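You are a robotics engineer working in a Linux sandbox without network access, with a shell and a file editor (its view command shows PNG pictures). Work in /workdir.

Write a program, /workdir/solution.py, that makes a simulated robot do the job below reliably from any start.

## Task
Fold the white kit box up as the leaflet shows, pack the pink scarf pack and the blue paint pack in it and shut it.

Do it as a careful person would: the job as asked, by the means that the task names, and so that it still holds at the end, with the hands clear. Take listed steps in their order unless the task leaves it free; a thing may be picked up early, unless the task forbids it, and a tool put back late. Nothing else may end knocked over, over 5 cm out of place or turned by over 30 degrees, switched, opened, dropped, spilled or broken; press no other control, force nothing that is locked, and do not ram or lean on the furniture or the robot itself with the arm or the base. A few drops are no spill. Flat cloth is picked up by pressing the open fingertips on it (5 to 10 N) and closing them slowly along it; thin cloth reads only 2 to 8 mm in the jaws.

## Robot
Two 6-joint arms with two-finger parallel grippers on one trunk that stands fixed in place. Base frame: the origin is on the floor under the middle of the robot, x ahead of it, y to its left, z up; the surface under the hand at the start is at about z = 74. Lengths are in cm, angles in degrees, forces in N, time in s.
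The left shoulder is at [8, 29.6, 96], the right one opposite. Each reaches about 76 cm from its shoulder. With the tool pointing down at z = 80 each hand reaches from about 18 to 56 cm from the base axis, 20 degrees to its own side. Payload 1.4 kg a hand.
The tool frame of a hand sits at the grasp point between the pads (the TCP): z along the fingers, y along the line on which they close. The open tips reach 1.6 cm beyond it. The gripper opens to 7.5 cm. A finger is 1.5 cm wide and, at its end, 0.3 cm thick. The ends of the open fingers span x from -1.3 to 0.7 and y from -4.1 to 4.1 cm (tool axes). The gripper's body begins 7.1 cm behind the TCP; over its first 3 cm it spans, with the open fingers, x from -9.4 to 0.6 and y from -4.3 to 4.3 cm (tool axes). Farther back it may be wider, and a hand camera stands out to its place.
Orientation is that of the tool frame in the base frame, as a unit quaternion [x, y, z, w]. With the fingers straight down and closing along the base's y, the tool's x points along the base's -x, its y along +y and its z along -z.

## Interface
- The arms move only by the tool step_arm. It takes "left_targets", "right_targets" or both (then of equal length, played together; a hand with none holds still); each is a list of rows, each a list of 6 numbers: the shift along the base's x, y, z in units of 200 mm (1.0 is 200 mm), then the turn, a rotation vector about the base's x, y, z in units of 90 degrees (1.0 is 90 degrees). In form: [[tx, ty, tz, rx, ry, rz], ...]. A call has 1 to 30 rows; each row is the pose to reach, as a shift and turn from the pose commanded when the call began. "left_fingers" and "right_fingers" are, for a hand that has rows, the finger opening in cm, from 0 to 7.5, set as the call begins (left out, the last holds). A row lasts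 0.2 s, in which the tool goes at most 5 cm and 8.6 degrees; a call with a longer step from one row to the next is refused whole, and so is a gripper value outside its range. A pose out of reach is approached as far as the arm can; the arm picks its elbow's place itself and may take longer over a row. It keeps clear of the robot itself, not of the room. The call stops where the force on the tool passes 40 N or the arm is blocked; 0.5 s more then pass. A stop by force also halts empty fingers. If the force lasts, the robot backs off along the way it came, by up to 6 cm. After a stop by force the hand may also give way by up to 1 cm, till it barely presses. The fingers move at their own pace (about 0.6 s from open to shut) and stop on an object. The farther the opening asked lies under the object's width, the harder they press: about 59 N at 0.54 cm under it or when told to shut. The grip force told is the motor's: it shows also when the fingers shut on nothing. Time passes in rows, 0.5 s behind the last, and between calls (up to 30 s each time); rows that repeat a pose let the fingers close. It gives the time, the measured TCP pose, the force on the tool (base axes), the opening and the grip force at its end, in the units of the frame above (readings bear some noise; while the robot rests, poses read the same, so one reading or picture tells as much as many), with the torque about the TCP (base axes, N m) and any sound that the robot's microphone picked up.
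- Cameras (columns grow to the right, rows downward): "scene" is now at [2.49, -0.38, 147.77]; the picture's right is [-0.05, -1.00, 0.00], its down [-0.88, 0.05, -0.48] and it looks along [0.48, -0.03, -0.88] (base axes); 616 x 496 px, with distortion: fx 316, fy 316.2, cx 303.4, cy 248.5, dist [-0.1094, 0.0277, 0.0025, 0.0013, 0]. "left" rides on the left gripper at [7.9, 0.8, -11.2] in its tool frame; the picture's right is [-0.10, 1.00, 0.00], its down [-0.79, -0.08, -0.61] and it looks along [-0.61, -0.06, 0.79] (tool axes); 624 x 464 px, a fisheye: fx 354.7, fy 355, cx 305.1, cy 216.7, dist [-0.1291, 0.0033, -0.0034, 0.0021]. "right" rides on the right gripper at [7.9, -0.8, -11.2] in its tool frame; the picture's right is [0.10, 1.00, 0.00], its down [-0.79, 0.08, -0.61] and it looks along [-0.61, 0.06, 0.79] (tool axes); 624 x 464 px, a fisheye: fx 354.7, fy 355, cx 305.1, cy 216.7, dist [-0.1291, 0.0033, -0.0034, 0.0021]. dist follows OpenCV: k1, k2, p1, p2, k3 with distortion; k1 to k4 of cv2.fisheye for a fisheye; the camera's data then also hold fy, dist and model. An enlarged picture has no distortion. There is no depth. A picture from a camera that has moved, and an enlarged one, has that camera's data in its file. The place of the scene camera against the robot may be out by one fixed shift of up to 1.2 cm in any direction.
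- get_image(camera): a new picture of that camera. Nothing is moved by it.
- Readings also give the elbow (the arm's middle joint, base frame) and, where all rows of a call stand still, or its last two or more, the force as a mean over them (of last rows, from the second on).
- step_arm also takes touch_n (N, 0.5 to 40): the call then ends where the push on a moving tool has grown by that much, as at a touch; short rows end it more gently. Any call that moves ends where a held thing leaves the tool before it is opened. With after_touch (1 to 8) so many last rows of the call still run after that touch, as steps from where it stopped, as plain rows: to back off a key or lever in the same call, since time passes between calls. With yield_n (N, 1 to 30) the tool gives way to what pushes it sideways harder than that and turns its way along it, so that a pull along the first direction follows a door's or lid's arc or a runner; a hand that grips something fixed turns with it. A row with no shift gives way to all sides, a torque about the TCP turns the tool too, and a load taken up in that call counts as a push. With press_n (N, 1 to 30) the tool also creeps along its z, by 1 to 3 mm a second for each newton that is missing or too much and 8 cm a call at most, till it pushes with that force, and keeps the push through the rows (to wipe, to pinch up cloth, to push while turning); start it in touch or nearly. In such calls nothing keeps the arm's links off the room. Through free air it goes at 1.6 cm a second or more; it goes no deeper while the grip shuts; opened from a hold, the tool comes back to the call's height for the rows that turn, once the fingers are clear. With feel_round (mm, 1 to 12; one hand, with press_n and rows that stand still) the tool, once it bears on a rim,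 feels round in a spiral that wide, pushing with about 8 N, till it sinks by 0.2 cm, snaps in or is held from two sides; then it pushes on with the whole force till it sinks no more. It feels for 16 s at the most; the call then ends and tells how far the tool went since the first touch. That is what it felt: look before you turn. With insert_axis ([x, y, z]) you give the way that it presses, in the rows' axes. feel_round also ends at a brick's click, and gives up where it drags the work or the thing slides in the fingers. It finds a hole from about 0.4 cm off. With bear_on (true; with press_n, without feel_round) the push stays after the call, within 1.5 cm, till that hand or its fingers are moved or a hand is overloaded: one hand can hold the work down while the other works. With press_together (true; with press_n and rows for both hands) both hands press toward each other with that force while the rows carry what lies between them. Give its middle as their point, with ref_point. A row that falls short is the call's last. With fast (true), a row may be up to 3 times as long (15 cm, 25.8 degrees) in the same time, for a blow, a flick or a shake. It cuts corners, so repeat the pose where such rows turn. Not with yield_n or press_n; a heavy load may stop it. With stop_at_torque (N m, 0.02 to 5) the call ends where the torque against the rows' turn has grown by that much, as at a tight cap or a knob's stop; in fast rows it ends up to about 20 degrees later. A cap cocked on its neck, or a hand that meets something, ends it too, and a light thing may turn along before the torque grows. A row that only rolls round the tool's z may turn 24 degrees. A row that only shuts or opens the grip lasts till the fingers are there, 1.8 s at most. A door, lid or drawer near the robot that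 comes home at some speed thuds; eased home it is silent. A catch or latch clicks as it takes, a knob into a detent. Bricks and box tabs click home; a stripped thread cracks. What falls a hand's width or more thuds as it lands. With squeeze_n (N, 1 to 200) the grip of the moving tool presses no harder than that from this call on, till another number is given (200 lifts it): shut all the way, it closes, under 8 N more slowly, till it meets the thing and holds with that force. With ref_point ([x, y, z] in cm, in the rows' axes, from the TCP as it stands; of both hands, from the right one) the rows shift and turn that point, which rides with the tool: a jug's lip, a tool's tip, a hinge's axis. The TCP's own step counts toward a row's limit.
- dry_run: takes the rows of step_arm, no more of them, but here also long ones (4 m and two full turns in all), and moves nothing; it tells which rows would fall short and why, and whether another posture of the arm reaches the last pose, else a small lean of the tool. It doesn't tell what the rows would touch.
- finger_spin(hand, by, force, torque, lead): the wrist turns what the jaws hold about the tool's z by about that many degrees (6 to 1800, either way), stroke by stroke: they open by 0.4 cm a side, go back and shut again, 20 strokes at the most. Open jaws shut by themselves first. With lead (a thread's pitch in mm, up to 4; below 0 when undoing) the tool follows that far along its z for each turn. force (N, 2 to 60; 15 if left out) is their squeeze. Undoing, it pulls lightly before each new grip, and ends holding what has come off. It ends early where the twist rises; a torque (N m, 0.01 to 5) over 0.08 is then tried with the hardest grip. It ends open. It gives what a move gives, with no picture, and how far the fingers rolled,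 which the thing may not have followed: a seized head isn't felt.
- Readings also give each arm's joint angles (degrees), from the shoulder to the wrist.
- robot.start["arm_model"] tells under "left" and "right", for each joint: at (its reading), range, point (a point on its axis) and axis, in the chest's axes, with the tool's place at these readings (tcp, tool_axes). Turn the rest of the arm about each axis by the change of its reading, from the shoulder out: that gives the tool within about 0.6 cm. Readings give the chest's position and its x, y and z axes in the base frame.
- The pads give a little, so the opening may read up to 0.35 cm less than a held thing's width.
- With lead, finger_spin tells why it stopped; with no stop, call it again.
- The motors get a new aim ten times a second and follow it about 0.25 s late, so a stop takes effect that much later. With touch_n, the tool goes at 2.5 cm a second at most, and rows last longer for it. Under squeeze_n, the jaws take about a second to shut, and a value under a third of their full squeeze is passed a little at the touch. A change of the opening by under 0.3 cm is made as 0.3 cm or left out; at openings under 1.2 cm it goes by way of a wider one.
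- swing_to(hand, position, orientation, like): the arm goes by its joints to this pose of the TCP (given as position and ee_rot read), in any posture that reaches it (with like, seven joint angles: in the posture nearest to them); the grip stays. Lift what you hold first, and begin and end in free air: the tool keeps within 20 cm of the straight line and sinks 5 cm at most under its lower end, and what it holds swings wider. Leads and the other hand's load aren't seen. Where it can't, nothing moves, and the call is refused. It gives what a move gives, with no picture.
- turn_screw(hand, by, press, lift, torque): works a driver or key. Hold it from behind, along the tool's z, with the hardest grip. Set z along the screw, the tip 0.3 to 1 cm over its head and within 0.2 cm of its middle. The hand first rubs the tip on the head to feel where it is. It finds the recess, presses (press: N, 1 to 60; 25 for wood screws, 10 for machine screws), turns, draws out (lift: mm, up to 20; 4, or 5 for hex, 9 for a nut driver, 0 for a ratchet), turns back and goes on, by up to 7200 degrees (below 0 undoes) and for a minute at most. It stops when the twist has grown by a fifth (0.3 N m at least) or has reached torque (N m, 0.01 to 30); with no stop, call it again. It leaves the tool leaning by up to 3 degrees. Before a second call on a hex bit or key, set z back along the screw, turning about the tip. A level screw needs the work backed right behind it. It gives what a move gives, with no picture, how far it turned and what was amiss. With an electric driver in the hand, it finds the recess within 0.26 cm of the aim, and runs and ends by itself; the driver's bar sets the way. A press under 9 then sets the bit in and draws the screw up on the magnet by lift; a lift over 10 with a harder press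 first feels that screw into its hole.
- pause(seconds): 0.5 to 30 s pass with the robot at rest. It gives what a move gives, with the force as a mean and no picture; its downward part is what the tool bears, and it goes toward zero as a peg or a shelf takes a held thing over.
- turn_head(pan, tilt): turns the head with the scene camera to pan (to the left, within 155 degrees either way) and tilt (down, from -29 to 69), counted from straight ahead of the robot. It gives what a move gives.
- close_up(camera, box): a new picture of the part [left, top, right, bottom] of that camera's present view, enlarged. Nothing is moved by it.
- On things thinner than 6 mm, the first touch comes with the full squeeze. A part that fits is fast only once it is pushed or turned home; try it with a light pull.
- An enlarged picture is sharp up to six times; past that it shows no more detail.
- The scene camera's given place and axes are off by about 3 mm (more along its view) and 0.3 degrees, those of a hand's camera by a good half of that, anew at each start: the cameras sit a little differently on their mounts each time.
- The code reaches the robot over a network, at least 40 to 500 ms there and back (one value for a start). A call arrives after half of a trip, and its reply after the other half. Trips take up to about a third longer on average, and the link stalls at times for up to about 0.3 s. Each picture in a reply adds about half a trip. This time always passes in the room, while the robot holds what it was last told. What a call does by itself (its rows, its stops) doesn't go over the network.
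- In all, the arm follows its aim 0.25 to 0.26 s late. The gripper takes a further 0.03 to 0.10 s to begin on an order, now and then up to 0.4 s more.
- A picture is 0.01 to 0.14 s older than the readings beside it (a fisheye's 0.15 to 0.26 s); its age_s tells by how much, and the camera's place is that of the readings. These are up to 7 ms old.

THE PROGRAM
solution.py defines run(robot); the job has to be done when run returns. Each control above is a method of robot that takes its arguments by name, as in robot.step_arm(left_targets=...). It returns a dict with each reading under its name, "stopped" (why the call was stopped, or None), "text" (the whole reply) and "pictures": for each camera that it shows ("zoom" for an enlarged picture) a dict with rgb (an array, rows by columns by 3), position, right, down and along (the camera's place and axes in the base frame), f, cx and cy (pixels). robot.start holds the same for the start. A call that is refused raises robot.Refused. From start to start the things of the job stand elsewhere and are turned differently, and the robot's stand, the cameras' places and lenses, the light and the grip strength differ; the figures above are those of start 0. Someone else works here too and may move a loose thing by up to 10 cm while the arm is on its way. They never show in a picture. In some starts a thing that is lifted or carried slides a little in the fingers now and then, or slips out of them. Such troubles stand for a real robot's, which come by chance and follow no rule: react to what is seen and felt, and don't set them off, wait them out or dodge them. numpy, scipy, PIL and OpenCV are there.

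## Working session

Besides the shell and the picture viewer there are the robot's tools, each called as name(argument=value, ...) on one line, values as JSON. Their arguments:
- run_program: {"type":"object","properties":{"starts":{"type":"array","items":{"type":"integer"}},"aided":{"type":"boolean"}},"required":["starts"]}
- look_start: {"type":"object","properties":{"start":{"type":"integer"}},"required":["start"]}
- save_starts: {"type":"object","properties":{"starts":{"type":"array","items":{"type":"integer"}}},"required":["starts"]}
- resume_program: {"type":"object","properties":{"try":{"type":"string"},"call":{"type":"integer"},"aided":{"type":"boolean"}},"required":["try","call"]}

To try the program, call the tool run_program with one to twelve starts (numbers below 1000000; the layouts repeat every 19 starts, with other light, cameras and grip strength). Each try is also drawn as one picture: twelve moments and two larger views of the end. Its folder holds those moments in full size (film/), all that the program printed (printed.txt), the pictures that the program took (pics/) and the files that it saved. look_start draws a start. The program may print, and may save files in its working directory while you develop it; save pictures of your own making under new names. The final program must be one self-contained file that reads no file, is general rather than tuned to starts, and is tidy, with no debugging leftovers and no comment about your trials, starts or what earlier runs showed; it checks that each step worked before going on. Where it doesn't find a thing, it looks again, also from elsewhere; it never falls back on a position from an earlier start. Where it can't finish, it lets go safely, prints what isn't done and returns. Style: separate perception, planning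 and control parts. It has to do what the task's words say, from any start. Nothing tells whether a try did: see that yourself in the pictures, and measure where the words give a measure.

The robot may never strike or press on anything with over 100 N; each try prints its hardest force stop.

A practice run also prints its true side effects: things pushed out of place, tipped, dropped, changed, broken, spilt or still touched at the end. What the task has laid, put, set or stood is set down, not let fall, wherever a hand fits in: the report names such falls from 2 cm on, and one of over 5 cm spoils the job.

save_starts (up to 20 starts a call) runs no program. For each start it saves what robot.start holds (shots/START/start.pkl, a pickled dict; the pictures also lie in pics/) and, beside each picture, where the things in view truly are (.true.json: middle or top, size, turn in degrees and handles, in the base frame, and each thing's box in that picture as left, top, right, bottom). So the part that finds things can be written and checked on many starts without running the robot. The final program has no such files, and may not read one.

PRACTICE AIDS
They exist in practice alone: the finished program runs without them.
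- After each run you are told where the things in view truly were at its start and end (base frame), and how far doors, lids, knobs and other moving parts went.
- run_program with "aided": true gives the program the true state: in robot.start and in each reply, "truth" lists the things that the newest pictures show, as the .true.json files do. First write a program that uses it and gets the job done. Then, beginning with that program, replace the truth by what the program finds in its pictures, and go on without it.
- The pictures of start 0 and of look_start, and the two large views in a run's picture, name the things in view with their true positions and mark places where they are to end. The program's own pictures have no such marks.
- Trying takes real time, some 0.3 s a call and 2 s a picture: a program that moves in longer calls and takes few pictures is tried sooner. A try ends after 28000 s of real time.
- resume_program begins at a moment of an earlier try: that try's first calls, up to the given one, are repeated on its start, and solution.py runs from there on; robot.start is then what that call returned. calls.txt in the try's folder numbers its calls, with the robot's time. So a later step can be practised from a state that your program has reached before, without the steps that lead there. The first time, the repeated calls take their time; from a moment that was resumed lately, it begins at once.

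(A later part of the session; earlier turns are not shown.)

```bash
cd /workdir && cat src/4_control.py
```

```text
# ====================================================================================== control

class Arms:
    """Moves the hands along true poses, allowing for the arms' errors and their softness."""

    def __init__(self, robot, scene):
        self.robot, self.scene, self.reading = robot, scene, robot.start
        self.command = {hand: self.read(hand) for hand in SIGN}
        self.parked, self.adrift = dict.fromkeys(SIGN, False), set()
        self.heard = ''

    def call(self, control, **arguments):
        reply = getattr(self.robot, control)(**arguments)
        if 'left_position' in reply:
            self.reading = reply
        self.heard += ' '.join(line for line in reply['text'].splitlines() if line.startswith('heard'))
        return reply

    def clicks(self):
        return self.heard.count('click')

    def read(self, hand):
        return (np.array(self.reading[f'{hand}_position'], float),
                Rotation.from_quat(self.reading[f'{hand}_ee_rot']).as_matrix())

    def joints(self, hand):
        return inverse(hand, *self.read(hand))

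    def opening(self, hand):
        return self.reading[f'{hand}_gripper_width']

    def pose(self, hand):
        """Where the middle of the fingertips truly is."""
        tcp, axes = self.scene.errors[hand].true_pose(self.joints(hand))
        return Pose(tcp + axes @ TIP, axes)

    def aim(self, hand, pose):
        """The pose to command so that the hand takes this true pose and exerts its force."""
        q = self.scene.errors[hand].joints_for(pose.point - pose.axes @ pose.at, pose.axes)
        if joint_margin(q) < -3:
            raise Retry('a pose is out of reach')
        angles, lag = give(hand, q, pose.force, pose.at)
        q = q + angles * MOST_LAG / max(lag, MOST_LAG)
        return forward(hand, np.clip(q, JOINT_MIN + .5, JOINT_MAX - .5))[:2]

    def rows(self, paths, step, swing):
        """Cuts the hands' paths into rows of at most so many cm and degrees."""
        paths = {hand: [self.command[hand]] + path for hand, path in paths.items()}
        rows = {hand: [] for hand in paths}
        for k in range(1, len(next(iter(paths.values())))):
            moves = {hand: (path[k][0] - path[k - 1][0], turn_vector(path[k][1] @ path[k - 1][1].T))
                     for hand, path in paths.items()}
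            count = int(max(max(norm(shift) / step, norm(spin) / swing) for shift, spin in moves.values()) + .9999)
            for (hand, (shift, spin)), share in itertools.product(moves.items(), np.linspace(0, 1, max(count, 1) + 1)[1:]):
                rows[hand].append((paths[hand][k - 1][0] + share * shift, turn(share * spin) @ paths[hand][k - 1][1]))
        return rows

    def play(self, paths, openings=None, step=4., swing=8., wait=0, **options):
        """Plays commanded poses for one or both hands; `wait` rows more let the fingers close."""
        rows = {hand: path + path[-1:] * wait for hand, path in self.rows(paths, step, swing).items()}
        fingers = {f'{hand}_fingers': float(np.clip(opening, 0, 7.5))
                   for hand, opening in (openings or {}).items() if opening is not None}
        self.parked.update(dict.fromkeys(paths, False))
        for first in range(0, len(next(iter(rows.values()))), 20):
            targets = {f'{hand}_targets': [
                np.r_[(tcp - self.command[hand][0]) / 20, turn_vector(axes @ self.command[hand][1].T) / 90].tolist()
                for tcp, axes in path[first:first + 20]] for hand, path in rows.items()}
            reply = self.call('step_arm', **targets, **fingers, **options)
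            short = [hand for hand in SIGN if reply['stopped'] or f'{hand} hand out of reach' in reply['text']]
            self.command.update({hand: path[first:first + 20][-1] for hand, path in rows.items()})
            self.command.update({hand: self.read(hand) for hand in short})
            if short:
                self.adrift.update(short)
                for hand in short:
                    with suppress(self.robot.Refused):
                        self.settle(hand)
                return reply['stopped'] or 'out of reach'
        return None

    def move(self, paths, openings=None, frame=None, **options):
        """Moves hands along lists of true poses, given in a frame or else in the base frame."""
        paths = {hand: [self.aim(hand, in_world(frame, pose) if frame else pose) for pose in path]
                 for hand, path in paths.items()}
        holding = {hand: [self.command[hand]] for hand in SIGN if hand not in paths and not self.parked[hand]}
        stop = self.play(paths, openings, **options)
        for _ in range(2):
            if stop and 'left the' in stop and not self.scene.carried:        # a panel has turned in the fingers
                if holding:
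                    self.play(holding, step=2)
                lead = next(iter(paths))
                tcp, axes = self.command[lead]
                nearest = int(np.argmin([norm(p - tcp) + norm(turn_vector(a @ axes.T)) / 10 for p, a in paths[lead]]))
                stop = self.play({hand: path[nearest:] for hand, path in paths.items()}, openings, **options)
        if stop and (stop != 'out of reach' or any(
                norm(self.command[hand][0] - path[-1][0]) > 1.5 for hand, path in paths.items())):
            raise Retry(stop)

    def grip(self, hand, opening, squeeze=200, wait=2):
        self.play({hand: [self.command[hand]]}, {hand: opening}, wait=wait, squeeze_n=squeeze)

    def relax(self, hand):
        """Stops pressing."""
        self.play({hand: [self.read(hand)]}, step=1)

    def travel(self, hand, pose, opening=None):
        """Takes a hand through free air to a true pose."""
        goal = inverse(hand, *self.aim(hand, pose))
        start = np.clip(inverse(hand, *self.command[hand]), JOINT_MIN, JOINT_MAX)
        other = balls(forward(OTHER[hand], self.joints(OTHER[hand])))
        width = self.opening(hand) if opening is None else opening
        path, room = self.scene.route(hand, start, goal, width, other, self.scene.carried)
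        if room < -.3:
            raise Retry('no clear path')
        stop = self.play({hand: list(zip(*forward(hand, path)[:2]))}, {hand: opening}, step=4.8, swing=8.4)
        if stop and (stop != 'out of reach' or norm(self.command[hand][0] - forward(hand, goal).tcp) > 1.5):
            raise Retry(stop)

    def park(self, hand):
        """Parks a hand; after a stop, when the command is known only roughly, it is given anew as a whole pose."""
        if not self.parked[hand]:
            self.travel(hand, PARK[hand])
            self.parked[hand] = True
        if hand in self.adrift:
            self.settle(hand)

    def settle(self, hand):
        """Gives a hand's command anew as a whole pose, since after a stop it is known only roughly."""
        tcp, axes = self.command[hand]
        self.call('swing_to', hand=hand, position=tcp.tolist(), orientation=Rotation.from_matrix(axes).as_quat().tolist(),
                  like=self.reading[f'{hand}_joint angles'])
        self.adrift.remove(hand)

    def withdraw(self, hand):
        """Lets go, stands the hand upright about its fingertips, lifts it and parks it."""
        def go(point, axes):
            if self.scene.ease(hand, (point - axes @ TIP)[None], axes[None])[0] <= 0:
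                return False
            self.play({hand: [self.aim(hand, Pose(point, axes))]}, step=1.5, swing=6)
            return True

        if self.parked[hand]:
            return self.park(hand)
        self.relax(hand)
        if .08 < self.opening(hand) < 6:
            self.grip(hand, self.opening(hand) + 2.5)
        point, axes = self.pose(hand)[:2]
        upright = unit(np.cross(axes[:, 2], -Z)) * np.degrees(np.arccos(np.clip(-axes[2, 2], -1, 1)))
        if point[2] < TABLE + 8:
            any(go(point + 1.5 * Z, turn(share * upright) @ axes) for share in (1, .7, .4))
        point, axes = self.pose(hand)[:2]
        any(go(point + rise * Z, axes) for rise in (8, 5, 3) if point[2] + rise < TABLE + 14)
        self.park(hand)


class Eyes:
    """Takes pictures and keeps the scene up to date."""
    HEAD_POSES = ((-8, 62), (-30, 58), (15, 58))

    def __init__(self, arms):
        self.arms, self.scene = arms, arms.scene
        self.correction, self.white, self.wide = np.zeros(6), {}, None

    def view(self, picture, camera='scene'):
        if camera != 'scene':
            view = View(picture, white=self.white.get(camera))
        else:
            shadows = np.concatenate([arm_shadow(hand, self.arms.joints(hand)) for hand in SIGN])
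            view = View(picture, shadows, self.white.get(camera))
            view.shift(self.correction, view.position)
        self.white.setdefault(camera, view.white)
        return view

    def whole(self):
        self.wide = self.view(self.arms.call('get_image', camera='scene')['pictures']['scene'])
        return self.wide

    def zoom(self, points, margin=3.):
        """An enlarged scene picture that holds these points."""
        points = points[points[:, 0] > min(CHEST_FRONT + 2, points[:, 0].max() - 5)]
        pixels = self.wide.project(np.r_[points + margin * heading(45) * 1.4, points - margin * heading(45) * 1.4])
        size = np.array(self.wide.table.shape[::-1])
        half = size / 2 * np.clip((np.ptp(pixels, axis=0) / size).max(), 1 / 6, 1)
        middle = np.clip((pixels.min(0) + pixels.max(0)) / 2, half, size - half)
        window = [int(k) for k in np.r_[middle - half, middle + half]]
        return self.view(self.arms.call('close_up', camera='scene', box=window)['pictures']['zoom'])

    def from_hand(self, hand):
        """A picture from a hand's camera, placed where that camera truly is."""
        view = self.view(self.arms.call('get_image', camera=hand)['pictures'][hand], hand)
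        (tcp, axes), error, true = self.arms.read(hand), self.scene.errors[hand], self.arms.pose(hand)
        true_tcp, true_axes = true.point + true.axes @ (error.camera_shift - TIP), true.axes @ error.camera_turn
        view.shift(np.r_[true_tcp - tcp, turn_vector(true_axes @ axes.T)], tcp)
        return view, true_tcp, true_axes

    def search_box(self, box, yaws, panels=None):
        """Seeks a box folded like this one all over the table, judging by these panels."""
        top = TopView(self.whole())
        table = self.scene.table or top.borders([])
        if table is None:
            return None
        places, best = search_box(top, table, box, yaws, self.scene.leaflet), None
        for _ in range(2):
            fits = [fit_box(top.view, place, (), (2, 1.5, 1, .6), panels) for place in places]
            best = max(fits, key=lambda fit: certainty(top.view, fit, panels))
            places = [best] + [box.at(best.x + x, best.y + y, best.yaw + yaw)
                               for x, y, yaw in itertools.product((-2, 2), (-1.5, 1.5), (-5, 5))]
        return best if certainty(top.view, best, panels) > .25 else None

    def survey(self):
        """Finds the blank, the table, the leaflet and the packs, and the scene camera's own error."""
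        scene = self.scene
        for pan, tilt in self.HEAD_POSES:
            self.arms.call('turn_head', pan=pan, tilt=tilt)
            scene.box = self.search_box(Box(0, 0, 0), range(-180, 180, 4))
            if scene.box:
                break
        else:
            raise Trouble('the blank was not found')
        view = self.zoom(scene.box.rim())
        for reaches in ((1, .6), (.4, .3), (.2, .2)):
            scene.box = fit_box(view, scene.box, reaches=reaches)
            motion, scene.box = fit_scene_camera(view, scene.box, self.correction, reaches[-1])
            self.correction = self.correction + motion
        self.look_round()

    def look_round(self):
        """Finds the table's borders, the leaflet and the packs that are not packed yet."""
        scene, top = self.scene, TopView(self.whole())
        if scene.table is None:
            scene.table = top.borders(scene.box.outlines())
        scene.leaflet = find_leaflet(top, scene.table, scene.box) or scene.leaflet
        for name in set(PACK_SIZES) - set(scene.packed):
            scene.packs.pop(name, None)
            pack, _ = find_pack(top.view, name)
            if pack:
                scene.packs[name] = pack

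    def calibrate(self, hand):
        """Learns an arm's errors from its camera's pictures of the blank."""
        arms, scene, sightings = self.arms, self.scene, []
        picture, (tcp, axes) = arms.call('get_image', camera=hand)['pictures'][hand], arms.read(hand)
        camera = (np.array(picture['position']) - tcp) @ axes, np.array(picture['along']) @ axes
        for pose in scene.viewpoints(hand, camera, 14):
            try:
                arms.travel(hand, pose, 7.5)
            except Retry:
                continue
            view, tcp, axes = self.from_hand(hand)
            sighting = sight_hand(view, scene.box, arms.joints(hand), tcp, axes, 3 if len(sightings) > 2 else 7.5)
            if sighting:
                sightings.append(sighting)
            if sighting and len(sightings) in (1, 3, 7):
                scene.errors[hand], _ = fit_arm(hand, sightings)
        arms.park(hand)
        if len(sightings) < 7:
            return False
        scene.errors[hand], misfits = fit_arm(hand, sightings)
        return np.median(misfits) < 5

    def relocate(self, box, steady):
        """Finds the box's place by these panels, near where it was or else anywhere."""
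        view = self.zoom(box.rim())
        found = fit_box(view, box, reaches=(1.5, 1, .6, .3), panels=steady)
        if match(view, found, steady)[0] > .6:
            return view, found
        for pan, tilt in self.HEAD_POSES[1:] + self.HEAD_POSES[:1]:
            other = self.search_box(box, np.arange(box.yaw - 60, box.yaw + 61, 4), steady)
            if other:
                view = self.zoom(other.rim())
                return view, fit_box(view, other, reaches=(.8, .5, .3), panels=steady)
            self.arms.call('turn_head', pan=pan, tilt=tilt)
        raise Trouble('the box was lost from sight')

    def look(self, box, doubts=()):
        """Measures the box, expected to be like this one; doubts are lists of angles among which to search."""
        scene = self.scene
        moved = {k for candidates in doubts for name in candidates[0] for k in carried_by(name)}
        view, box = self.relocate(box, [k for k in range(len(NAMES)) if k not in moved])
        for candidates in doubts:
            box = scan_creases(view, box, candidates)
        free = [name for name in NAMES[1:] if not (scene.locked and name in LOCKED)]
        box = fit_box(view, box, free, (.4, .3, .2))
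        for name in free:
            share, count = match(view, box, [NAMES.index(name)])
            if share < .3 and count > 10 and name not in ('wall top', 'inner wall'):
                box = fit_box(view, scan_creases(view, box, angles_of(name), margin=6), [name], (.3, .2))
        scene.box = box

    def check_box(self, hand):
        """Makes sure that the box is still where it was seen."""
        box = self.scene.box
        view = self.zoom(box.rim())
        if match(view, box)[1] < 60:
            view = self.from_hand(hand)[0]
        found = fit_box(view, box, reaches=(.5, .3))
        share, count = match(view, found)
        if count > 25 and (share < .45 or norm(found.rim() - box.rim()).mean() > .45):
            raise Retry('the box has been moved')

    def check_pack(self, hand, pack):
        """Makes sure that a pack under a hand is still where it was seen."""
        if not shows_pack(self.from_hand(hand)[0], pack):
            raise Retry(f'the {pack.name} has been moved')

    def look_at_packs(self):
        """Finds the packs, and tells those that lie well in the box from those that are loose."""
        scene, found = self.scene, {}
        for name in PACK_SIZES:
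            for pan, tilt in self.HEAD_POSES[1:] + self.HEAD_POSES[:1]:
                pack, _ = find_pack(self.whole(), name)
                if pack:
                    break
                self.arms.call('turn_head', pan=pan, tilt=tilt)
            else:
                raise Trouble(f'the {name} was not found')
            inside = abs(scene.box.local(pack.origin)[:2]).max() < HALF_DEPTH
            found[name] = find_pack(self.zoom(pack.corners()), name, CARD * inside)[0] or pack
        stowed = [Pack(name, *scene.box.local(pack.origin)[:2], pack.yaw - scene.box.yaw, pack.floor) for name, pack in found.items()]
        stowed = [pack for pack in stowed if well_packed(pack, slack=.6)]
        scene.packed = {pack.name: pack for pack in stowed if len(stowed) == len(found) or in_one_half(pack)}
        scene.packs = {name: pack for name, pack in found.items() if name not in scene.packed}


class Hand:
    """One hand at work in a frame."""

    def __init__(self, eyes, name, frame):
        self.eyes, self.arms, self.name, self.frame = eyes, eyes.arms, name, frame

    def opening(self):
        return self.arms.opening(self.name)

    def tip(self):
        return self.frame.local(self.arms.pose(self.name).point)

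    def travel(self, pose, opening=None):
        self.arms.travel(self.name, in_world(self.frame, pose), opening)

    def approach(self, pose, opening):
        """Comes to a pose over the box and, unless the other hand holds it, looks whether the box is still there."""
        self.travel(pose, opening)
        if self.arms.parked[OTHER[self.name]]:
            self.eyes.check_box(self.name)

    def go(self, poses, opening=None, **options):
        self.arms.move({self.name: [poses] if isinstance(poses, Pose) else poses}, {self.name: opening},
                       self.frame, **options)

    def borne(self, pose):
        """The share of this pose's force that meets resistance, judged by how far the hand stays behind its command."""
        command = self.arms.command[self.name][0]
        lead = command - self.arms.aim(self.name, in_world(self.frame, pushing(pose, NO_FORCE)))[0]
        return (command - self.arms.read(self.name)[0]) @ lead / (lead @ lead)

    def sink_to(self, pose):
        """Goes down to a pose, making up for the friction that holds the fingertips back."""
        extra = 0.
        for _ in range(5):
            self.go(raised(pose, -extra), step=.8, wait=1)
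            short = self.tip()[2] - centred(pose).point[2]
            if short < .17:
                return
            extra += min(.9 * short, 1.5)

    def grip(self, opening, squeeze=200, wait=2):
        self.arms.grip(self.name, opening, squeeze, wait)

    def expect_grip(self, least, most):
        if self.opening() > most:
            self.dwell(1)
        if not least <= self.opening() <= most:
            raise Retry(f'the {self.name} fingers read {self.opening():.2f} cm')

    def dwell(self, seconds=8):
        """Holds a crease bent, so that it takes more of the bend."""
        self.arms.call('pause', seconds=seconds)

    def park(self):
        self.arms.park(self.name)
```

```bash
cd /workdir && cat src/3_planning.py
```

```text
# ===================================================================================== planning

NO_FORCE = np.zeros(3)
# A pose puts the tool's point `at` on `point`; `force` is what the hand is to exert there.
Pose = namedtuple('Pose', 'point axes force at', defaults=(NO_FORCE, TIP))
PARK = {hand: Pose(np.array([28, 38. * sign, 98]), down(0, 10), at=np.zeros(3)) for hand, sign in SIGN.items()}
GOOD, FAIR = 8, 3.5        # ease of a pose: degrees to a joint's end, or eighths of a cm to an obstacle


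def in_world(frame, pose):
    return Pose(frame.world(pose.point), frame.axes @ pose.axes, frame.axes @ pose.force, pose.at)


def in_frame(frame, pose):
    return Pose(frame.local(pose.point), frame.axes.T @ pose.axes, frame.axes.T @ pose.force, pose.at)


def raised(pose, height):
    return pose._replace(point=pose.point + height * Z)


def drawn_back(pose, distance):
    return pose._replace(point=pose.point - distance * pose.axes[:, 2])


def pushing(pose, force):
    return pose._replace(force=force)


def centred(pose):
    """The same pose, with its force borne by both fingertips."""
    return Pose(pose.point + pose.axes @ (TIP - pose.at), pose.axes, pose.force)


def stacked(poses):
    """TCP places and axes of a list of poses."""
    return np.array([pose.point - pose.axes @ pose.at for pose in poses]), np.array([pose.axes for pose in poses])


class Way:
    """One way of doing a step: a hand, its key poses in the box frame and the points that must lie on the table."""

    def __init__(self, hand, poses, cost=0., feet=(), opening=7.5, **settings):
        self.hand, self.poses, self.cost, self.opening = hand, poses, cost, opening
        self.feet = np.reshape(feet, (-1, 3))
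        self.helpers, self.limit = [], 30.           # the limit caps the ease that the poses alone would give
        vars(self).update(settings)

    def resembles(self, other):
        these, those = self.poses[-1], other.poses[-1]
        return self.hand == other.hand and norm(these.point - those.point) < 2 and abs(these.axes - those.axes).max() < .2


class Scene:
    """What is known of the table, the things on it and the arms' errors."""

    def __init__(self):
        self.table = self.box = self.leaflet = self.carried = None
        self.packs, self.packed = {}, {}           # still loose; packed, and given in the box's frame
        self.locked = False                        # the front wall's tabs have clicked home
        self.errors = {hand: ArmError(hand) for hand in SIGN}
        self.failures = []                         # steps and ways that have failed with the box in its present place

    def loose_points(self, but=None):
        return np.concatenate([np.zeros((0, 3))] + [pack.rim() for name, pack in self.packs.items() if name != but])

    def joints(self, hand, tcp, axes):
        """Roughly the joint readings at these true poses."""
        return inverse(hand, tcp - self.errors[hand].shift, axes) - self.errors[hand].offset

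    def ease(self, hand, tcp, axes, forces=NO_FORCE):
        """How far poses are from the joints' ends, the trunk, the table, the leaflet and being too soft."""
        q = self.joints(hand, tcp, axes)
        ease = np.array(joint_margin(q))
        within = ease > 0
        chain = forward(hand, q[within])
        centres = cover(chain)
        gap = fixture_gap(chain, centres)
        if self.leaflet:
            centres = centres + (tcp[within] - chain.tcp)[:, None]
            gap = np.minimum(gap, (self.leaflet.gap(centres) - COVER_RADII).min(-1))
        ease[within] = np.minimum(ease[within], 8 * gap)
        if forces.any():
            ease[within] = np.minimum(ease[within], GOOD + 2 + MOST_LAG - give(hand, q[within], forces[within])[1])
        return ease

    def rate(self, ways, places):
        """The ease of each way (columns) with the box at each place (rows of x, y, yaw)."""
        origins, turned = np.c_[places[:, :2], np.full(len(places), TABLE)], rot(Z, places[:, 2])
        ratings = np.tile([float(way.limit) for way in ways], (len(places), 1))
        for column, way in enumerate(ways):
            if len(way.feet):
                ratings[:, column] = np.minimum(way.limit, -8 * outside(self.table, placed(origins, turned, way.feet)).max(1))
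        for hand, key in itertools.product(SIGN, range(max((len(way.poses) for way in ways), default=0))):
            columns = np.flatnonzero([way.hand == hand and key < len(way.poses) for way in ways])
            rows, picks = np.nonzero(ratings[:, columns] > 0)
            if len(rows):
                poses = [ways[column].poses[key] for column in columns]
                (tcp, axes), forces = stacked(poses), np.array([pose.force for pose in poses])
                ease = self.ease(hand, origins[rows] + dot(turned[rows], tcp[picks, None]), turned[rows] @ axes[picks],
                                 dot(turned[rows], forces[picks, None]))
                ratings[rows, columns[picks]] = np.minimum(ratings[rows, columns[picks]], ease)
        return ratings

    def way_balls(self, ways, box):
        """The arm's balls at each key pose of these ways of one hand."""
        tcp, axes = stacked([pose for way in ways for pose in way.poses])
        q = self.errors[ways[0].hand].joints_for(box.world(tcp), box.axes @ axes)
        return balls(forward(ways[0].hand, q.reshape(len(ways), -1, 6)))

    def ranked(self, ways, box, least):
        """The ways that are easy enough with the box there, best first."""
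        ease = self.rate(ways, np.array([[box.x, box.y, box.yaw]]))[0]
        for way, value in zip(ways, ease):
            way.ease = value
        return sorted((way for way in ways if way.ease >= least),
                      key=lambda way: way.cost - 2 * min(way.ease, 12) - .4 * min(way.ease, 25))

    def promising(self, step, ways, box):
        """Makes the ways dearer that have failed once with the box there, and drops those that have failed twice."""
        failed = [way for name, way in self.failures if name == str(step) and box is self.box]
        faults = [sum(map(way.resembles, failed)) for way in ways]
        for way, count in zip(ways, faults):
            way.cost += 6 * count
        return [way for way, count in zip(ways, faults) if count < 2]

    def choose(self, step, box, least):
        """The best way of doing a step with the box there, with the other hand's parts in it; None if there is none."""
        loose, roles = self.loose_points(step.pack), {}

        def helper(way, batches, keys):
            taken = self.way_balls([way], box)[:, keys]
            for batch, wanted in batches:
                apart = np.flatnonzero(arm_gap(wanted, taken).min(1) > 1.5 + least / 8)
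                if len(apart):
                    return batch[apart[0]]
            return None

        def batched(ways):
            ways = self.ranked(ways, box, least)[:900]
            return [(ways[k:k + 60], self.way_balls(ways[k:k + 60], box)) for k in range(0, len(ways), 60)]

        for way in self.ranked(self.promising(step, step.ways(self, box), box), box, least)[:20]:
            tcp, axes = stacked([in_world(box, pose) for pose in way.poses])
            if hand_gap(tcp + axes @ TIP, axes, way.opening, loose).min() < .6:
                continue
            other = OTHER[way.hand]
            if other not in roles:
                roles[other] = [(batched(ways), keys) for ways, keys in step.roles(self, box, other)]
            way.helpers = [helper(way, *role) for role in roles[other]]
            if all(way.helpers):
                return way
        return None

    def room(self, box, places):
        """How far the box at these places keeps from the leaflet, the packs, the trunk and the table's border."""
        origins, turned = np.c_[places[:, :2], np.full(len(places), TABLE)], rot(Z, places[:, 2])
        rim = placed(origins, turned, box.local(box.rim()[::2]))
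        middle = placed(origins, turned, np.array([[-6., 0, 0], [2, 0, 0]]))
        gaps = [-outside(self.table, middle).max(1) - 3, np.hypot(rim[..., 0], rim[..., 1]).min(1) - 13,
                np.maximum(rim[..., 0] - CHEST_FRONT, TABLE + 1.2 - rim[..., 2] + 2).min(1)]
        if self.leaflet:
            gaps.append(self.leaflet.gap(rim).min(1))
        for pack in self.packs.values():
            beside = abs(pack.local(rim)[..., :2]) - pack.size[:2] / 2
            gaps.append(np.minimum(beside.max(-1).min(1), norm((origins - pack.origin)[:, :2]) - 12))
        return np.min(gaps, 0)

    def open_places(self, box):
        """Places to which the box can be slid in a straight line."""
        here = np.array([box.x, box.y, box.yaw])
        grid = np.array(list(itertools.product(range(24, 58, 2), range(-24, 26, 2), range(-60, 61, 6))), float)
        grid[:, 2] += box.yaw
        allowed = min(self.room(box, here[None])[0] - .2, .7)
        for share, least in ((1, 1.5), (.5, allowed), (.25, allowed), (.75, allowed), (.1, allowed)):
            parts = np.array_split(here + (grid - here) * share, len(grid) // 500 + 1)
            grid = grid[np.concatenate([self.room(box, part) for part in parts]) > least]
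        return grid

    def better_place(self, agenda, slide, least):
        """A place for the box that allows the first of these (step, box) pairs and as many more as can be."""
        box = self.box
        places, here = self.open_places(box), np.array([box.x, box.y, box.yaw])
        grips = self.ranked(slide.ways(self, box), box, least)
        places = places[norm((places - here) * [1, 1, .3]) > 3]
        places = places[self.rate(grips, places).max(1, initial=0) >= least]
        merit, count = np.zeros(len(places)), np.zeros(len(places))
        alive = np.arange(len(places))
        for number, (step, state) in enumerate(agenda):
            ways = step.ways(self, state)
            ease = self.rate(ways, places[alive])
            value = np.where(ease >= least + 1, np.minimum(ease, 20) - [way.cost / 2 for way in ways], -99)
            value = value.max(1, initial=-99)
            alive, value = alive[value > -99], value[value > -99]
            merit[alive] += value
            count[alive] = number + 1
            if not len(alive):
                break
        corners = placed(places * [1, 1, 0], rot(Z, places[:, 2]), np.c_[PANELS['base'].outline, np.zeros(4)])
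        effort = .15 * norm((places - here) * [1, 1, .3]) + 1.5 * np.maximum(outside(self.table, corners).max(1), 0)
        order = np.argsort(effort - 100 * count - merit / np.maximum(count, 1))
        tried = []
        for place in places[order[count[order] > 0]]:
            if len(tried) < 30 and all(norm((place - other) * [1, 1, .3]) > 2.5 for other in tried):
                tried.append(place)
                way = slide.way_to(self, grips, place, least)
                if way and self.choose(agenda[0][0], box.at(*place), least):
                    return way
        return None

    def route(self, hand, start, goal, opening, other, load=None):
        """Joint angles along a clear path between two postures, and the least room on it."""
        count = int(np.clip(abs(goal - start).max() / 6, 3, 60))
        share = np.linspace(0, 1, count + 1)[1:, None]
        tcp, axes = forward(hand, start + (goal - start) * share)[:2]
        bows = np.array(list(itertools.product((0, 5, 10, -5), SIGN[hand] * np.array([0, 8, 16]), (0, 3, 7, 13))))
        tcp = tcp + bows[:, None] * np.sin(np.pi * share) ** .7
        q = inverse(hand, tcp, np.broadcast_to(axes, tcp.shape + (3,)))
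        chain = forward(hand, q)
        true_tcp, true_axes = forward(hand, q + self.errors[hand].offset)[:2]
        true_tcp = true_tcp + self.errors[hand].shift
        tips, centres = true_tcp + true_axes @ TIP, cover(chain)
        gaps = [joint_margin(q) / 4 + .5, fixture_gap(chain, centres) + .5, arm_gap(balls(chain), other) - 1,
                tips[..., 2] - TABLE - 1]
        if self.leaflet:
            gaps.append((self.leaflet.gap(centres + (true_tcp - chain.tcp)[..., None, :]) - COVER_RADII).min(-1) + .5)
        if self.box:
            things = np.r_[self.box.rim(1.), self.loose_points(load and load.name)]
            gaps.append(hand_gap(tips, true_axes, opening, things) + .5)
            if load and len(things):
                beside = norm((things - tips[..., None, :])[..., :2]) - load.size[0] / 2 - 3
                gaps.append(np.maximum(beside, tips[..., None, 2] - things[:, 2] - .2).min(-1) + 1)
        room = np.nan_to_num(np.min(gaps, 0), nan=-9)
        wanted = np.minimum(3, 1.2 + 12 * np.minimum(share, 1 - share)[:, 0])
        best = (np.minimum(room - wanted, 0)[:, :-1].min(1) - .01 * abs(bows).sum(1)).argmax()
        return q[best], room[best, :-1].min()

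    def viewpoints(self, hand, camera, count):
        """Varied poses from which a hand's camera (its place and axis in the tool frame) sees much of the blank."""
        random = np.random.default_rng(0)
        tips = random.uniform([22, -30, TABLE + 9], [62, 28, TABLE + 17], (3000, 3))
        bearings = atan(*(tips - shoulder(hand))[:, 1::-1].T)
        angles = random.uniform([-20, -50, -100], [45, 50, 100], (3000, 3))
        axes = down(bearings, angles[:, 0], angles[:, 1]) @ rot(Z, angles[:, 2])
        tcp = tips - axes @ TIP
        rays = unit(self.box.world(RIM[RIM_CUT][::3]) - (tcp + axes @ camera[0])[:, None])
        seen = (dot(rays, (axes @ camera[1])[:, None]) > cos(42)).mean(1)
        usable = (self.ease(hand, tcp, axes) > 14) & (seen > .3)
        if self.leaflet:
            usable &= self.leaflet.gap(placed(tcp, axes, HAND_COVER)).min(1) > 7
        tips, axes, q, seen = tips[usable], axes[usable], inverse(hand, tcp, axes)[usable], seen[usable]
        if len(q) < count:
            return []
        features = q * [2, 2, 1.5, 1, 1, .5]
        chosen = [int(seen.argmax())]
        while len(chosen) < count:
            chosen.append(int((norm(features[:, None] - features[chosen]).min(1) * np.sqrt(seen)).argmax()))
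        tour = chosen[:1]
        while len(tour) < count:
            tour.append(min(set(chosen) - set(tour), key=lambda k: abs(q[k] - q[tour[-1]]).max()))
        return [Pose(tips[k], axes[k]) for k in tour]
```

```bash
cd /workdir && cat src/1_model.py
```

```text
"""Folds a mailer box up from its flat blank, packs two packs into it and shuts it.

The file has five parts: models, perception, planning, control and the steps of the job.
Lengths are in cm, angles in degrees and forces in N.  The box frame has its origin on the table
under the middle of the box's base; its axes are u (toward the front wall), v and z (up).
"""
import itertools
from collections import Counter, namedtuple
from contextlib import suppress

import cv2
import numpy as np
from scipy import ndimage
from scipy.optimize import least_squares, minimize
from scipy.spatial.transform import Rotation


class Trouble(Exception):
    """The job cannot be finished."""


class Retry(Exception):
    """A step has to be planned anew from a fresh look."""


# ======================================================================================= models

X, Y, Z = np.eye(3)
TABLE = 74.0
SIGN = {'left': 1, 'right': -1}
OTHER = {'left': 'right', 'right': 'left'}


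def dot(a, b):
    return (a * b).sum(-1)


def norm(v):
    return np.linalg.norm(v, axis=-1)


def unit(v):
    return v / (norm(v)[..., None] + 1e-12)


def sin(angle):
    return np.sin(np.radians(angle))


def cos(angle):
    return np.cos(np.radians(angle))


def atan(y, x):
    return np.degrees(np.arctan2(y, x))


def wrap(angle):
    return (angle + 180) % 360 - 180


def heading(angle):
    """Level unit vector(s) at this angle from the first axis."""
    return np.stack([cos(angle), sin(angle), np.zeros(np.shape(angle))], -1)


def rising(angle):
    """Unit vector in the box's u-z plane, at this angle above u."""
    return np.array([cos(angle), 0, sin(angle)])


def rot(axis, angle):
    """Matrix (or stack of matrices) of a turn about a unit axis."""
    x, y, z = axis
    skew = np.array([[0, -z, y], [z, 0, -x], [-y, x, 0.]])
    angle = np.asarray(angle)[..., None, None]
    return np.eye(3) + sin(angle) * skew + (1 - cos(angle)) * (skew @ skew)


def turn(vector):
    return Rotation.from_rotvec(np.radians(vector)).as_matrix()


def turn_vector(matrix):
    return np.degrees(Rotation.from_matrix(matrix).as_rotvec())


def down(yaw=0., pitch=0., roll=0.):
    """Tool pointing down, its body toward the heading yaw; pitch tips the fingers that way."""
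    return rot(Z, yaw) @ rot(X, roll) @ rot(Y, -pitch) @ np.diag([-1., 1, -1])


def half_planes(outline):
    """Outward normals and offsets of the convex hull of points in the plane."""
    hull = cv2.convexHull(np.float32(outline))[:, 0].astype(float)
    along = unit(np.roll(hull, -1, 0) - hull)
    normals = np.c_[along[:, 1], -along[:, 0]]
    return normals, dot(normals, hull)


def outside(planes, points):
    """How far points lie outside a convex outline; below zero inside it."""
    normals, offsets = planes
    return (points[..., :2] @ normals.T - offsets).max(-1)


# ---------------------------------------------------------------------------------------- arms

TIP = np.array([0, 0, 1.6])
WRIST = np.array([-4.4, 0, -16.63])
UPPER_ARM, FOREARM, FOREARM_BEND, WRIST_LINK = 26.4, 25.23, 103.77, 7.4
JOINT_MIN = np.array([-148, -88, 2, -88, 2, -118.])
JOINT_MAX = np.array([173, 118, 175, 88, 178, 118.])
JOINT_STIFFNESS = np.array([80, 80, 80, 10, 10, 10.])        # N m per radian
MOST_LAG = 13.5                                              # cm that the TCP may be behind its command
LINK_MASS = np.array([1.5, 1.0, 0.45, 0.9])
CHEST_FRONT, CHEST_Z, CHEST_HALF = 15.3, 82.55, 2.8

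Chain = namedtuple('Chain', 'tcp axes joints joint_axes')


def shoulder(hand):
    return np.array([6, 30. * SIGN[hand], 96])


def inverse(hand, tcp, axes):
    """Joint angles for tool poses; NaN where a pose is out of reach."""
    sign, wrist = SIGN[hand], tcp + axes @ WRIST - shoulder(hand)
    azimuth = atan(wrist[..., 1], wrist[..., 0])
    out, across = heading(azimuth), heading(azimuth + 90)
    x, z = axes[..., 0], axes[..., 2]
    sideways = dot(z, across)
    link = unit(z - sideways[..., None] * across)
    link_angle = (atan(link[..., 2], dot(link, out)) + 270) % 360 - 270
    far = dot(wrist, out) - 2 - WRIST_LINK * dot(link, out)
    high = wrist[..., 2] - WRIST_LINK * link[..., 2]
    span = np.hypot(far, high)
    opening = (span ** 2 + UPPER_ARM ** 2 - FOREARM ** 2) / (2 * span * UPPER_ARM)
    beyond = (span > UPPER_ARM + FOREARM + .7) | (span < 5)
    upper = atan(high, far) + np.degrees(np.arccos(np.where(beyond, np.nan, np.clip(opening, -1, 1))))
    q2 = 90 - upper
    q3 = FOREARM_BEND - q2 - atan(high - UPPER_ARM * sin(upper), far - UPPER_ARM * cos(upper))
    normal = np.cross(across, link)
    return np.stack([-sign * azimuth, q2, q3, 90 - q2 - q3 - link_angle,
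                     90 + sign * np.degrees(np.arcsin(np.clip(sideways, -1, 1))),
                     -sign * atan(dot(x, np.cross(z, normal)), dot(x, normal))], -1)


def forward(hand, q):
    """Tool pose, joint places and joint axes for joint angles."""
    sign = SIGN[hand]
    out, across = heading(-sign * q[..., 0]), heading(90 - sign * q[..., 0])
    q2, q3, q4, q5, q6 = (q[..., k, None] for k in range(1, 6))

    def toward(elevation):
        return out * cos(elevation) + Z * sin(elevation)

    root = shoulder(hand) + 2 * out
    elbow = root + UPPER_ARM * toward(90 - q2)
    bend = elbow + FOREARM * toward(FOREARM_BEND - q2 - q3)
    link = toward(90 - q2 - q3 - q4)
    wrist, normal = bend + WRIST_LINK * link, np.cross(link, across)
    z = link * cos(q5 - 90) + across * sign * sin(q5 - 90)
    x = -normal * cos(q6) + np.cross(z, normal) * sign * sin(q6)
    axes = np.stack([x, np.cross(z, x), z], -1)
    return Chain(wrist - axes @ WRIST, axes,
                 np.stack([root - 2 * out, root, elbow, bend, wrist, wrist], -2),
                 np.stack([-sign * Z + 0 * out, across, across, across, sign * normal, -sign * z], -2))


def joint_margin(q):
    """Degrees to the nearest joint's end, or eighths of a cm to the end of the arm's reach."""
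    stretch = (UPPER_ARM + FOREARM) * (1 - cos((q[..., 2] + 90 - FOREARM_BEND) / 2))
    return np.nan_to_num(np.minimum(np.minimum(q - JOINT_MIN, JOINT_MAX - q).min(-1), 8 * stretch), nan=-50)


def give(hand, q, force, at=TIP):
    """How far the joints give when the tool's point `at` exerts a force, and how far the TCP then lags."""
    chain = forward(hand, q)
    levers = np.cross(chain.joint_axes, ((chain.tcp + chain.axes @ at)[..., None, :] - chain.joints) / 100)
    angles = np.degrees(dot(levers, force[..., None, :]) / JOINT_STIFFNESS)
    return angles, norm(forward(hand, q + angles).tcp - chain.tcp)


def gravity_torque(hand, q):
    chain = forward(hand, q)
    joints = chain.joints
    centres = np.concatenate([(joints[..., 1:4, :] + joints[..., 2:5, :]) / 2,
                              joints[..., 4:5, :] + 6 * chain.axes[..., None, :, 2]], -2)
    moments = np.cross((centres[..., None, :, :] - joints[..., None, :]) / 100, -9.81 * LINK_MASS[:, None] * Z)
    borne = np.arange(4) >= np.minimum(np.arange(6) - 1, 3)[:, None]
    return dot((moments * borne[..., None]).sum(-2), chain.joint_axes)


def both_sides(balls):
    return np.array([(x, sign * y, z, r) for x, y, z, r in balls for sign in ((1, -1) if y else (1,))])


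# Balls (x, y, z, radius) that cover the open hand, for keeping off the trunk and the leaflet.
HAND_COVER = both_sides([(-1.33, 2.95, -2.48, 3.49), (-8.07, 4.64, -6.13, 2.85), (-.33, 4.69, -5.47, 2.64),
                         (.15, 3.85, 1.25, 1.43), (-4.5, 3.6, -10, 3.57), (8.69, 0, -12.13, 2.5),
                         (5.69, 0, -11.8, 2.1)])
COVER_RADII = np.r_[HAND_COVER[:, 3], 4.14, 4.14, 5.56, 3.6, 3.6, 3.6, 4.5]
HAND_CORNERS = both_sides([(-9.4, 4.3, -7.1, 0), (.6, 4.3, -7.1, 0), (10, 2, -10.5, 0)])[:, :3]
# Closer fitting balls of the forearm, the wrist link and the hand, for keeping the arms apart.
FOREARM_BALLS = both_sides([(2.3, 0, 1.1, 3.3), (-.5, 0, -2.2, 4.6), (-1, 0, -8.2, 4.8), (-.7, 0, -16.2, 3.2),
                            (0, 0, -23.4, 5.2), (.3, 0, 1.7, 3.4)])
WRIST_BALLS = both_sides([(-.6, 0, -1.3, 3.9), (.1, 0, .9, 3.2), (-7.1, 0, .9, 2.9), (-6.9, 0, -1.9, 2.9)])
HAND_BALLS = both_sides([(8.6, 0, -12, 1.8), (4.5, 0, -12, 1.5), (-4.3, 0, -12.6, 2.8), (-9.2, 3.2, -7, 1.3),
                         (-4.6, 3.3, -8.3, 1.4), (0, 3.7, -7.3, 1.2), (-.3, 0, 0, 1), (-2, 0, -3.5, 1.8)])
BALL_RADII = np.r_[FOREARM_BALLS[:, 3], WRIST_BALLS[:, 3], HAND_BALLS[:, 3]]


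def placed(origin, axes, points):
    return origin[..., None, :] + points[..., :3] @ np.swapaxes(axes, -1, -2)


def cover(chain):
    elbow, bend, wrist = (chain.joints[..., k, :] for k in (2, 3, 4))
    links = [wrist, (bend + wrist) / 2] + [bend + (elbow - bend) * k / 4 for k in range(5)]
    return np.concatenate([placed(chain.tcp, chain.axes, HAND_COVER), np.stack(links, -2)], -2)


def balls(chain):
    parts, across = [placed(chain.tcp, chain.axes, HAND_BALLS)], chain.joint_axes[..., 1, :]
    for k, link in ((4, WRIST_BALLS), (3, FOREARM_BALLS)):
        along = unit(chain.joints[..., k, :] - chain.joints[..., k - 1, :])
        parts.insert(0, placed(chain.joints[..., k, :], np.stack([np.cross(across, along), across, along], -1), link))
    return np.concatenate(parts, -2)


def arm_gap(these, those):
    """Room between two arms, given by their balls."""
    gaps = norm(these[..., :, None, :] - those[..., None, :, :]) - BALL_RADII[:, None] - BALL_RADII
    return gaps.min((-1, -2))


def fixture_gap(chain, centres):
    """Room between an arm (with its cover) and the trunk, and under the arm and the hand's body."""
    x, y, z = np.moveaxis(centres, -1, 0)
    chest = np.hypot(np.maximum(x - CHEST_FRONT, 0), np.maximum(abs(z - CHEST_Z) - CHEST_HALF, 0))
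    shoulders = np.sqrt((x - 6.6) ** 2 + (abs(y) - 30) ** 2 + (z - 96) ** 2) - 5
    lowest = np.minimum((z - COVER_RADII)[..., len(HAND_COVER):].min(-1),
                        placed(chain.tcp, chain.axes, HAND_CORNERS)[..., 2].min(-1))
    return np.minimum((np.minimum(chest, shoulders) - COVER_RADII).min(-1), lowest - TABLE)


def hand_gap(tip, axes, opening, points):
    """Room between a hand (wedge-shaped fingers, body and camera) and the nearest of the points."""
    if not len(points):
        return np.full(tip.shape[:-1], 99.)
    local = (points - tip[..., None, :]) @ axes
    x, y, back = local[..., 0], abs(local[..., 1]) - np.asarray(opening)[..., None] / 2, -local[..., 2]
    finger = np.maximum.reduce([x - .7, -.68 * (x + .5 + 1.05 * back), -y, y - np.clip(.3 + .28 * back, .3, 2.3),
                                -back, back - 8.7])
    body = np.maximum.reduce([abs(x + 4.6) - 6, abs(local[..., 1]) - 5, 8.7 - back, back - 22])
    camera = norm(local - [8.3, 0, -13.6]) - 2.6
    return np.minimum.reduce([finger, body, camera]).min(-1)


class ArmError:
    """How the true pose of a tool differs from its readings: joint offsets, sag and a shift."""
    SAG = np.array([0, .05, .15, .35, 1.2, 0])                 # degrees per N m
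    SPREAD = np.r_[[2] * 6, .01, .05, .07, .2, .4, .01, 1.2, 1.2, .4, .3, .3, [.15] * 3, [.2] * 3]

    def __init__(self, hand, values=np.zeros(len(SPREAD))):
        self.hand = hand
        self.offset, self.sag, self.shift, tilt, self.camera_shift, camera_turn = np.split(values, [6, 12, 15, 17, 20])
        self.tilt, self.camera_turn = turn(np.r_[tilt, 0]), turn(camera_turn)

    def bend(self, q):
        return self.offset + (self.SAG + self.sag) * gravity_torque(self.hand, q)

    def true_pose(self, q):
        tcp, axes = forward(self.hand, q + self.bend(q))[:2]
        return self.tilt @ (tcp - TABLE * Z) + TABLE * Z + self.shift, self.tilt @ axes

    def joints_for(self, tcp, axes):
        q = inverse(self.hand, (tcp - self.shift - TABLE * Z) @ self.tilt + TABLE * Z, self.tilt.T @ axes)
        return q - self.bend(q)


# -------------------------------------------------------------------------------------- things

CARD = 0.25
CREASE = 28                # N cm that it takes to bend a long crease
HALF_DEPTH, HALF_WIDTH, WALL, WALL_TOP, LID = 8.15, 8.65, 5.11, 0.67, 15.3

Panel = namedtuple('Panel', 'parent hinge away outline')


def mirrored(half):
    return half + [(u, -v) for u, v in half[::-1]]


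def blank_panels():
    """Panels of the flat blank: a point of each one's crease, its heading from there and its outline."""
    panels = {
        'base': Panel(None, (0, 0), 0, mirrored([(8.15, 8.65), (-8.15, 8.65)])),
        'front wall': Panel('base', (8.15, 0), 0, mirrored([(13.26, 8.73), (8.15, 8.73)])),
        'wall top': Panel('front wall', (13.26, 0), 0, mirrored([(13.93, 8.28), (13.26, 8.32)])),
        'inner wall': Panel('wall top', (13.93, 0), 0, mirrored(
            [(18.76, 2.93), (19.06, 3.12), (19.06, 6.18), (18.76, 6.37), (18.76, 7.99), (13.93, 8.28)])),
        'back wall': Panel('base', (-8.15, 0), 180, mirrored([(-8.15, 8.6), (-13.26, 8.6)])),
        'lid': Panel('back wall', (-13.26, 0), 180, mirrored([(-13.26, 8.2), (-28.56, 8.2)])),
        'flap': Panel('lid', (-28.56, 0), 180, mirrored([(-28.56, 7.62), (-32.73, 6.45)]))}
    half = {
        'side': Panel('base', (0, 8.65), 90, [(7.82, 8.65), (7.82, 13.63), (-7.82, 13.63), (-7.82, 8.65)]),
        'front ear': Panel('side', (7.82, 0), 0,
                           [(13.8, 8.88), (13.8, 12.45), (11.84, 13.45), (7.82, 13.45), (7.82, 8.88)]),
        'back ear': Panel('side', (-7.82, 0), 180,
                          [(-7.82, 8.9), (-7.82, 13.45), (-11.6, 13.45), (-13.57, 12.48), (-13.57, 8.9)]),
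        'wing': Panel('lid', (-22, 8.2), 90, [(-13.82, 8.2), (-13.98, 8.98), (-14.55, 9.83), (-15.46, 10.67),
                                              (-16.86, 11.55), (-18.55, 12.37), (-26.17, 12.37), (-27.8, 8.2)])}
    for (side, sign), (name, (parent, (u, v), away, outline)) in itertools.product(SIDES.items(), half.items()):
        panels[f'{side} {name}'] = Panel(f'{side} {parent}' if parent in half else parent, (u, sign * v), sign * away,
                                         [(a, sign * b) for a, b in outline[::sign]])
    return panels


SIDES = {'right': 1, 'left': -1}
PANELS = blank_panels()
NAMES = list(PANELS)
PLANES = [half_planes(panel.outline) for panel in PANELS.values()]
LOCKED = {'front wall': 90, 'wall top': 90, 'inner wall': 90, 'right front ear': 90, 'left front ear': 90}
TABS = 2
FRONT_EARS = [NAMES.index(f'{side} front ear') for side in SIDES]


def carried_by(name):
    """Numbers of the panels that turn with a crease."""
    return [NAMES.index(name)] + [k for child in NAMES if PANELS[child].parent == name for k in carried_by(child)]


def blank_rims(step=0.4):
    """Points along the panels' rims: place, outward direction, panel number and whether the rim is cut."""
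    places, outward, numbers = [], [], []
    for number, panel in enumerate(PANELS.values()):
        corners = np.c_[panel.outline, np.full(len(panel.outline), CARD / 2)]
        for a, b in zip(corners, np.roll(corners, -1, 0)):
            count = int(norm(b - a) / step)
            places += [a + (b - a) * (k + .5) / count for k in range(count)]
            outward += [np.cross(unit(b - a), Z)] * count
            numbers += [number] * count
    places, outward, numbers = np.array(places), np.array(outward), np.array(numbers)
    joined = [(outside(planes, places + .04 * outward) < 0) & (numbers != k) for k, planes in enumerate(PLANES)]
    return places, outward, numbers, ~np.any(joined, 0)


RIM, RIM_OUTWARD, RIM_PANEL, RIM_CUT = blank_rims()


class Placed:
    """Something that stands on the table."""

    def __init__(self, x, y, yaw):
        self.x, self.y, self.yaw = x, y, yaw
        self.origin, self.axes = np.array([x, y, TABLE]), rot(Z, yaw)

    def world(self, points):
        return self.origin + np.asarray(points) @ self.axes.T

    def local(self, points):
        return (points - self.origin) @ self.axes


class Box(Placed):
    """The box: where it stands and how far each crease is folded."""

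    def __init__(self, x, y, yaw, angles=None):
        super().__init__(x, y, yaw)
        self.angles = {name: 0. for name in NAMES} | (angles or {})

    def __getitem__(self, name):
        return self.angles[name]

    def at(self, x, y, yaw):
        return Box(x, y, yaw, self.angles)

    def folded(self, angles):
        return Box(self.x, self.y, self.yaw, self.angles | angles)

    def frames(self):
        """For each panel, the turn and shift that take it from the flat blank to its place."""
        frames = {None: (self.axes, self.origin)}
        for name, panel in PANELS.items():
            fold, hinge = rot(heading(panel.away - 90), self[name]), np.r_[panel.hinge, CARD / 2]
            axes, origin = frames[panel.parent]
            frames[name] = axes @ fold, axes @ (hinge - fold @ hinge) + origin
        return np.array([frames[name][0] for name in NAMES]), np.array([frames[name][1] for name in NAMES])

    def rim(self, above=-1., without=()):
        """Points along the rims that stand at least so high above the table, without those of some panels."""
        axes, origins = self.frames()
        points = (dot(axes[RIM_PANEL], RIM[:, None]) + origins[RIM_PANEL])[::2]
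        return points[(points[:, 2] > TABLE + above) & ~np.isin(RIM_PANEL[::2], without)]

    def outlines(self):
        return [placed(origin, axes, np.c_[panel.outline, np.full(len(panel.outline), CARD / 2)])
                for panel, axes, origin in zip(PANELS.values(), *self.frames())]


def curl(box):
    """How far the inner wall is turned against the front wall."""
    return box['wall top'] + box['inner wall']


PACK_SIZES = {'pink scarf pack': np.array([11.5, 4.8, 2.0]), 'blue paint pack': np.array([11.0, 4.0, 1.8])}


class Pack(Placed):
    """A pack that lies flat, its long side along its first axis."""

    def __init__(self, name, x, y, yaw, floor=0.):
        super().__init__(x, y, yaw)
        self.name, self.size, self.floor = name, PACK_SIZES[name], floor

    def corners(self):
        return self.world(np.array(list(itertools.product((-.5, .5), (-.5, .5), (0, 1)))) * self.size + self.floor * Z)

    def rim(self):
        grid = np.array(list(itertools.product(np.linspace(-.5, .5, 11), (-.5, 0, .5), (.4, 1))))
        return self.world(grid * self.size + self.floor * Z)


def packs_apart(pack, other):
    return outside(half_planes(other.corners()[:, :2]), pack.rim()).min() > .3


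def well_packed(pack, slack):
    """Whether a pack, given in the box's frame, leaves room for the flap, the wings and the back wall."""
    u, v, _ = pack.corners().T
    return u.min() > -7.4 - slack and u.max() < 6.3 + slack and abs(v).max() < 7.2 + slack


def in_one_half(pack):
    """Whether a pack, given in the box's frame, leaves the other half of the box free."""
    u, v, _ = pack.corners().T
    return u.max() < -.2 or u.min() > -.4 or v.max() < .3 or v.min() > -.3


class Leaflet(Placed):
    """The leaflet's board; its origin is the middle of its lower edge, and it leans back along its first axis."""
    WIDTH, DEPTH, HEIGHT = 42., 13.6, 26.5

    def face(self, across, up):
        """Points of the board, by their place across it and their share of its height."""
        across, up = np.broadcast_arrays(across, up)
        return np.stack([up * self.DEPTH, across, up * self.HEIGHT], -1)

    def outline(self):
        return self.world(self.face(np.array([-.5, .5, .5, -.5]) * self.WIDTH, np.array([0, 0, 1, 1])))

    def gap(self, points):
        back, across, up = np.moveaxis(self.local(points), -1, 0)
        front = (up * self.DEPTH - back * self.HEIGHT) / np.hypot(self.DEPTH, self.HEIGHT)
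        return np.maximum.reduce([front, abs(across) - self.WIDTH / 2, up - self.HEIGHT])
```

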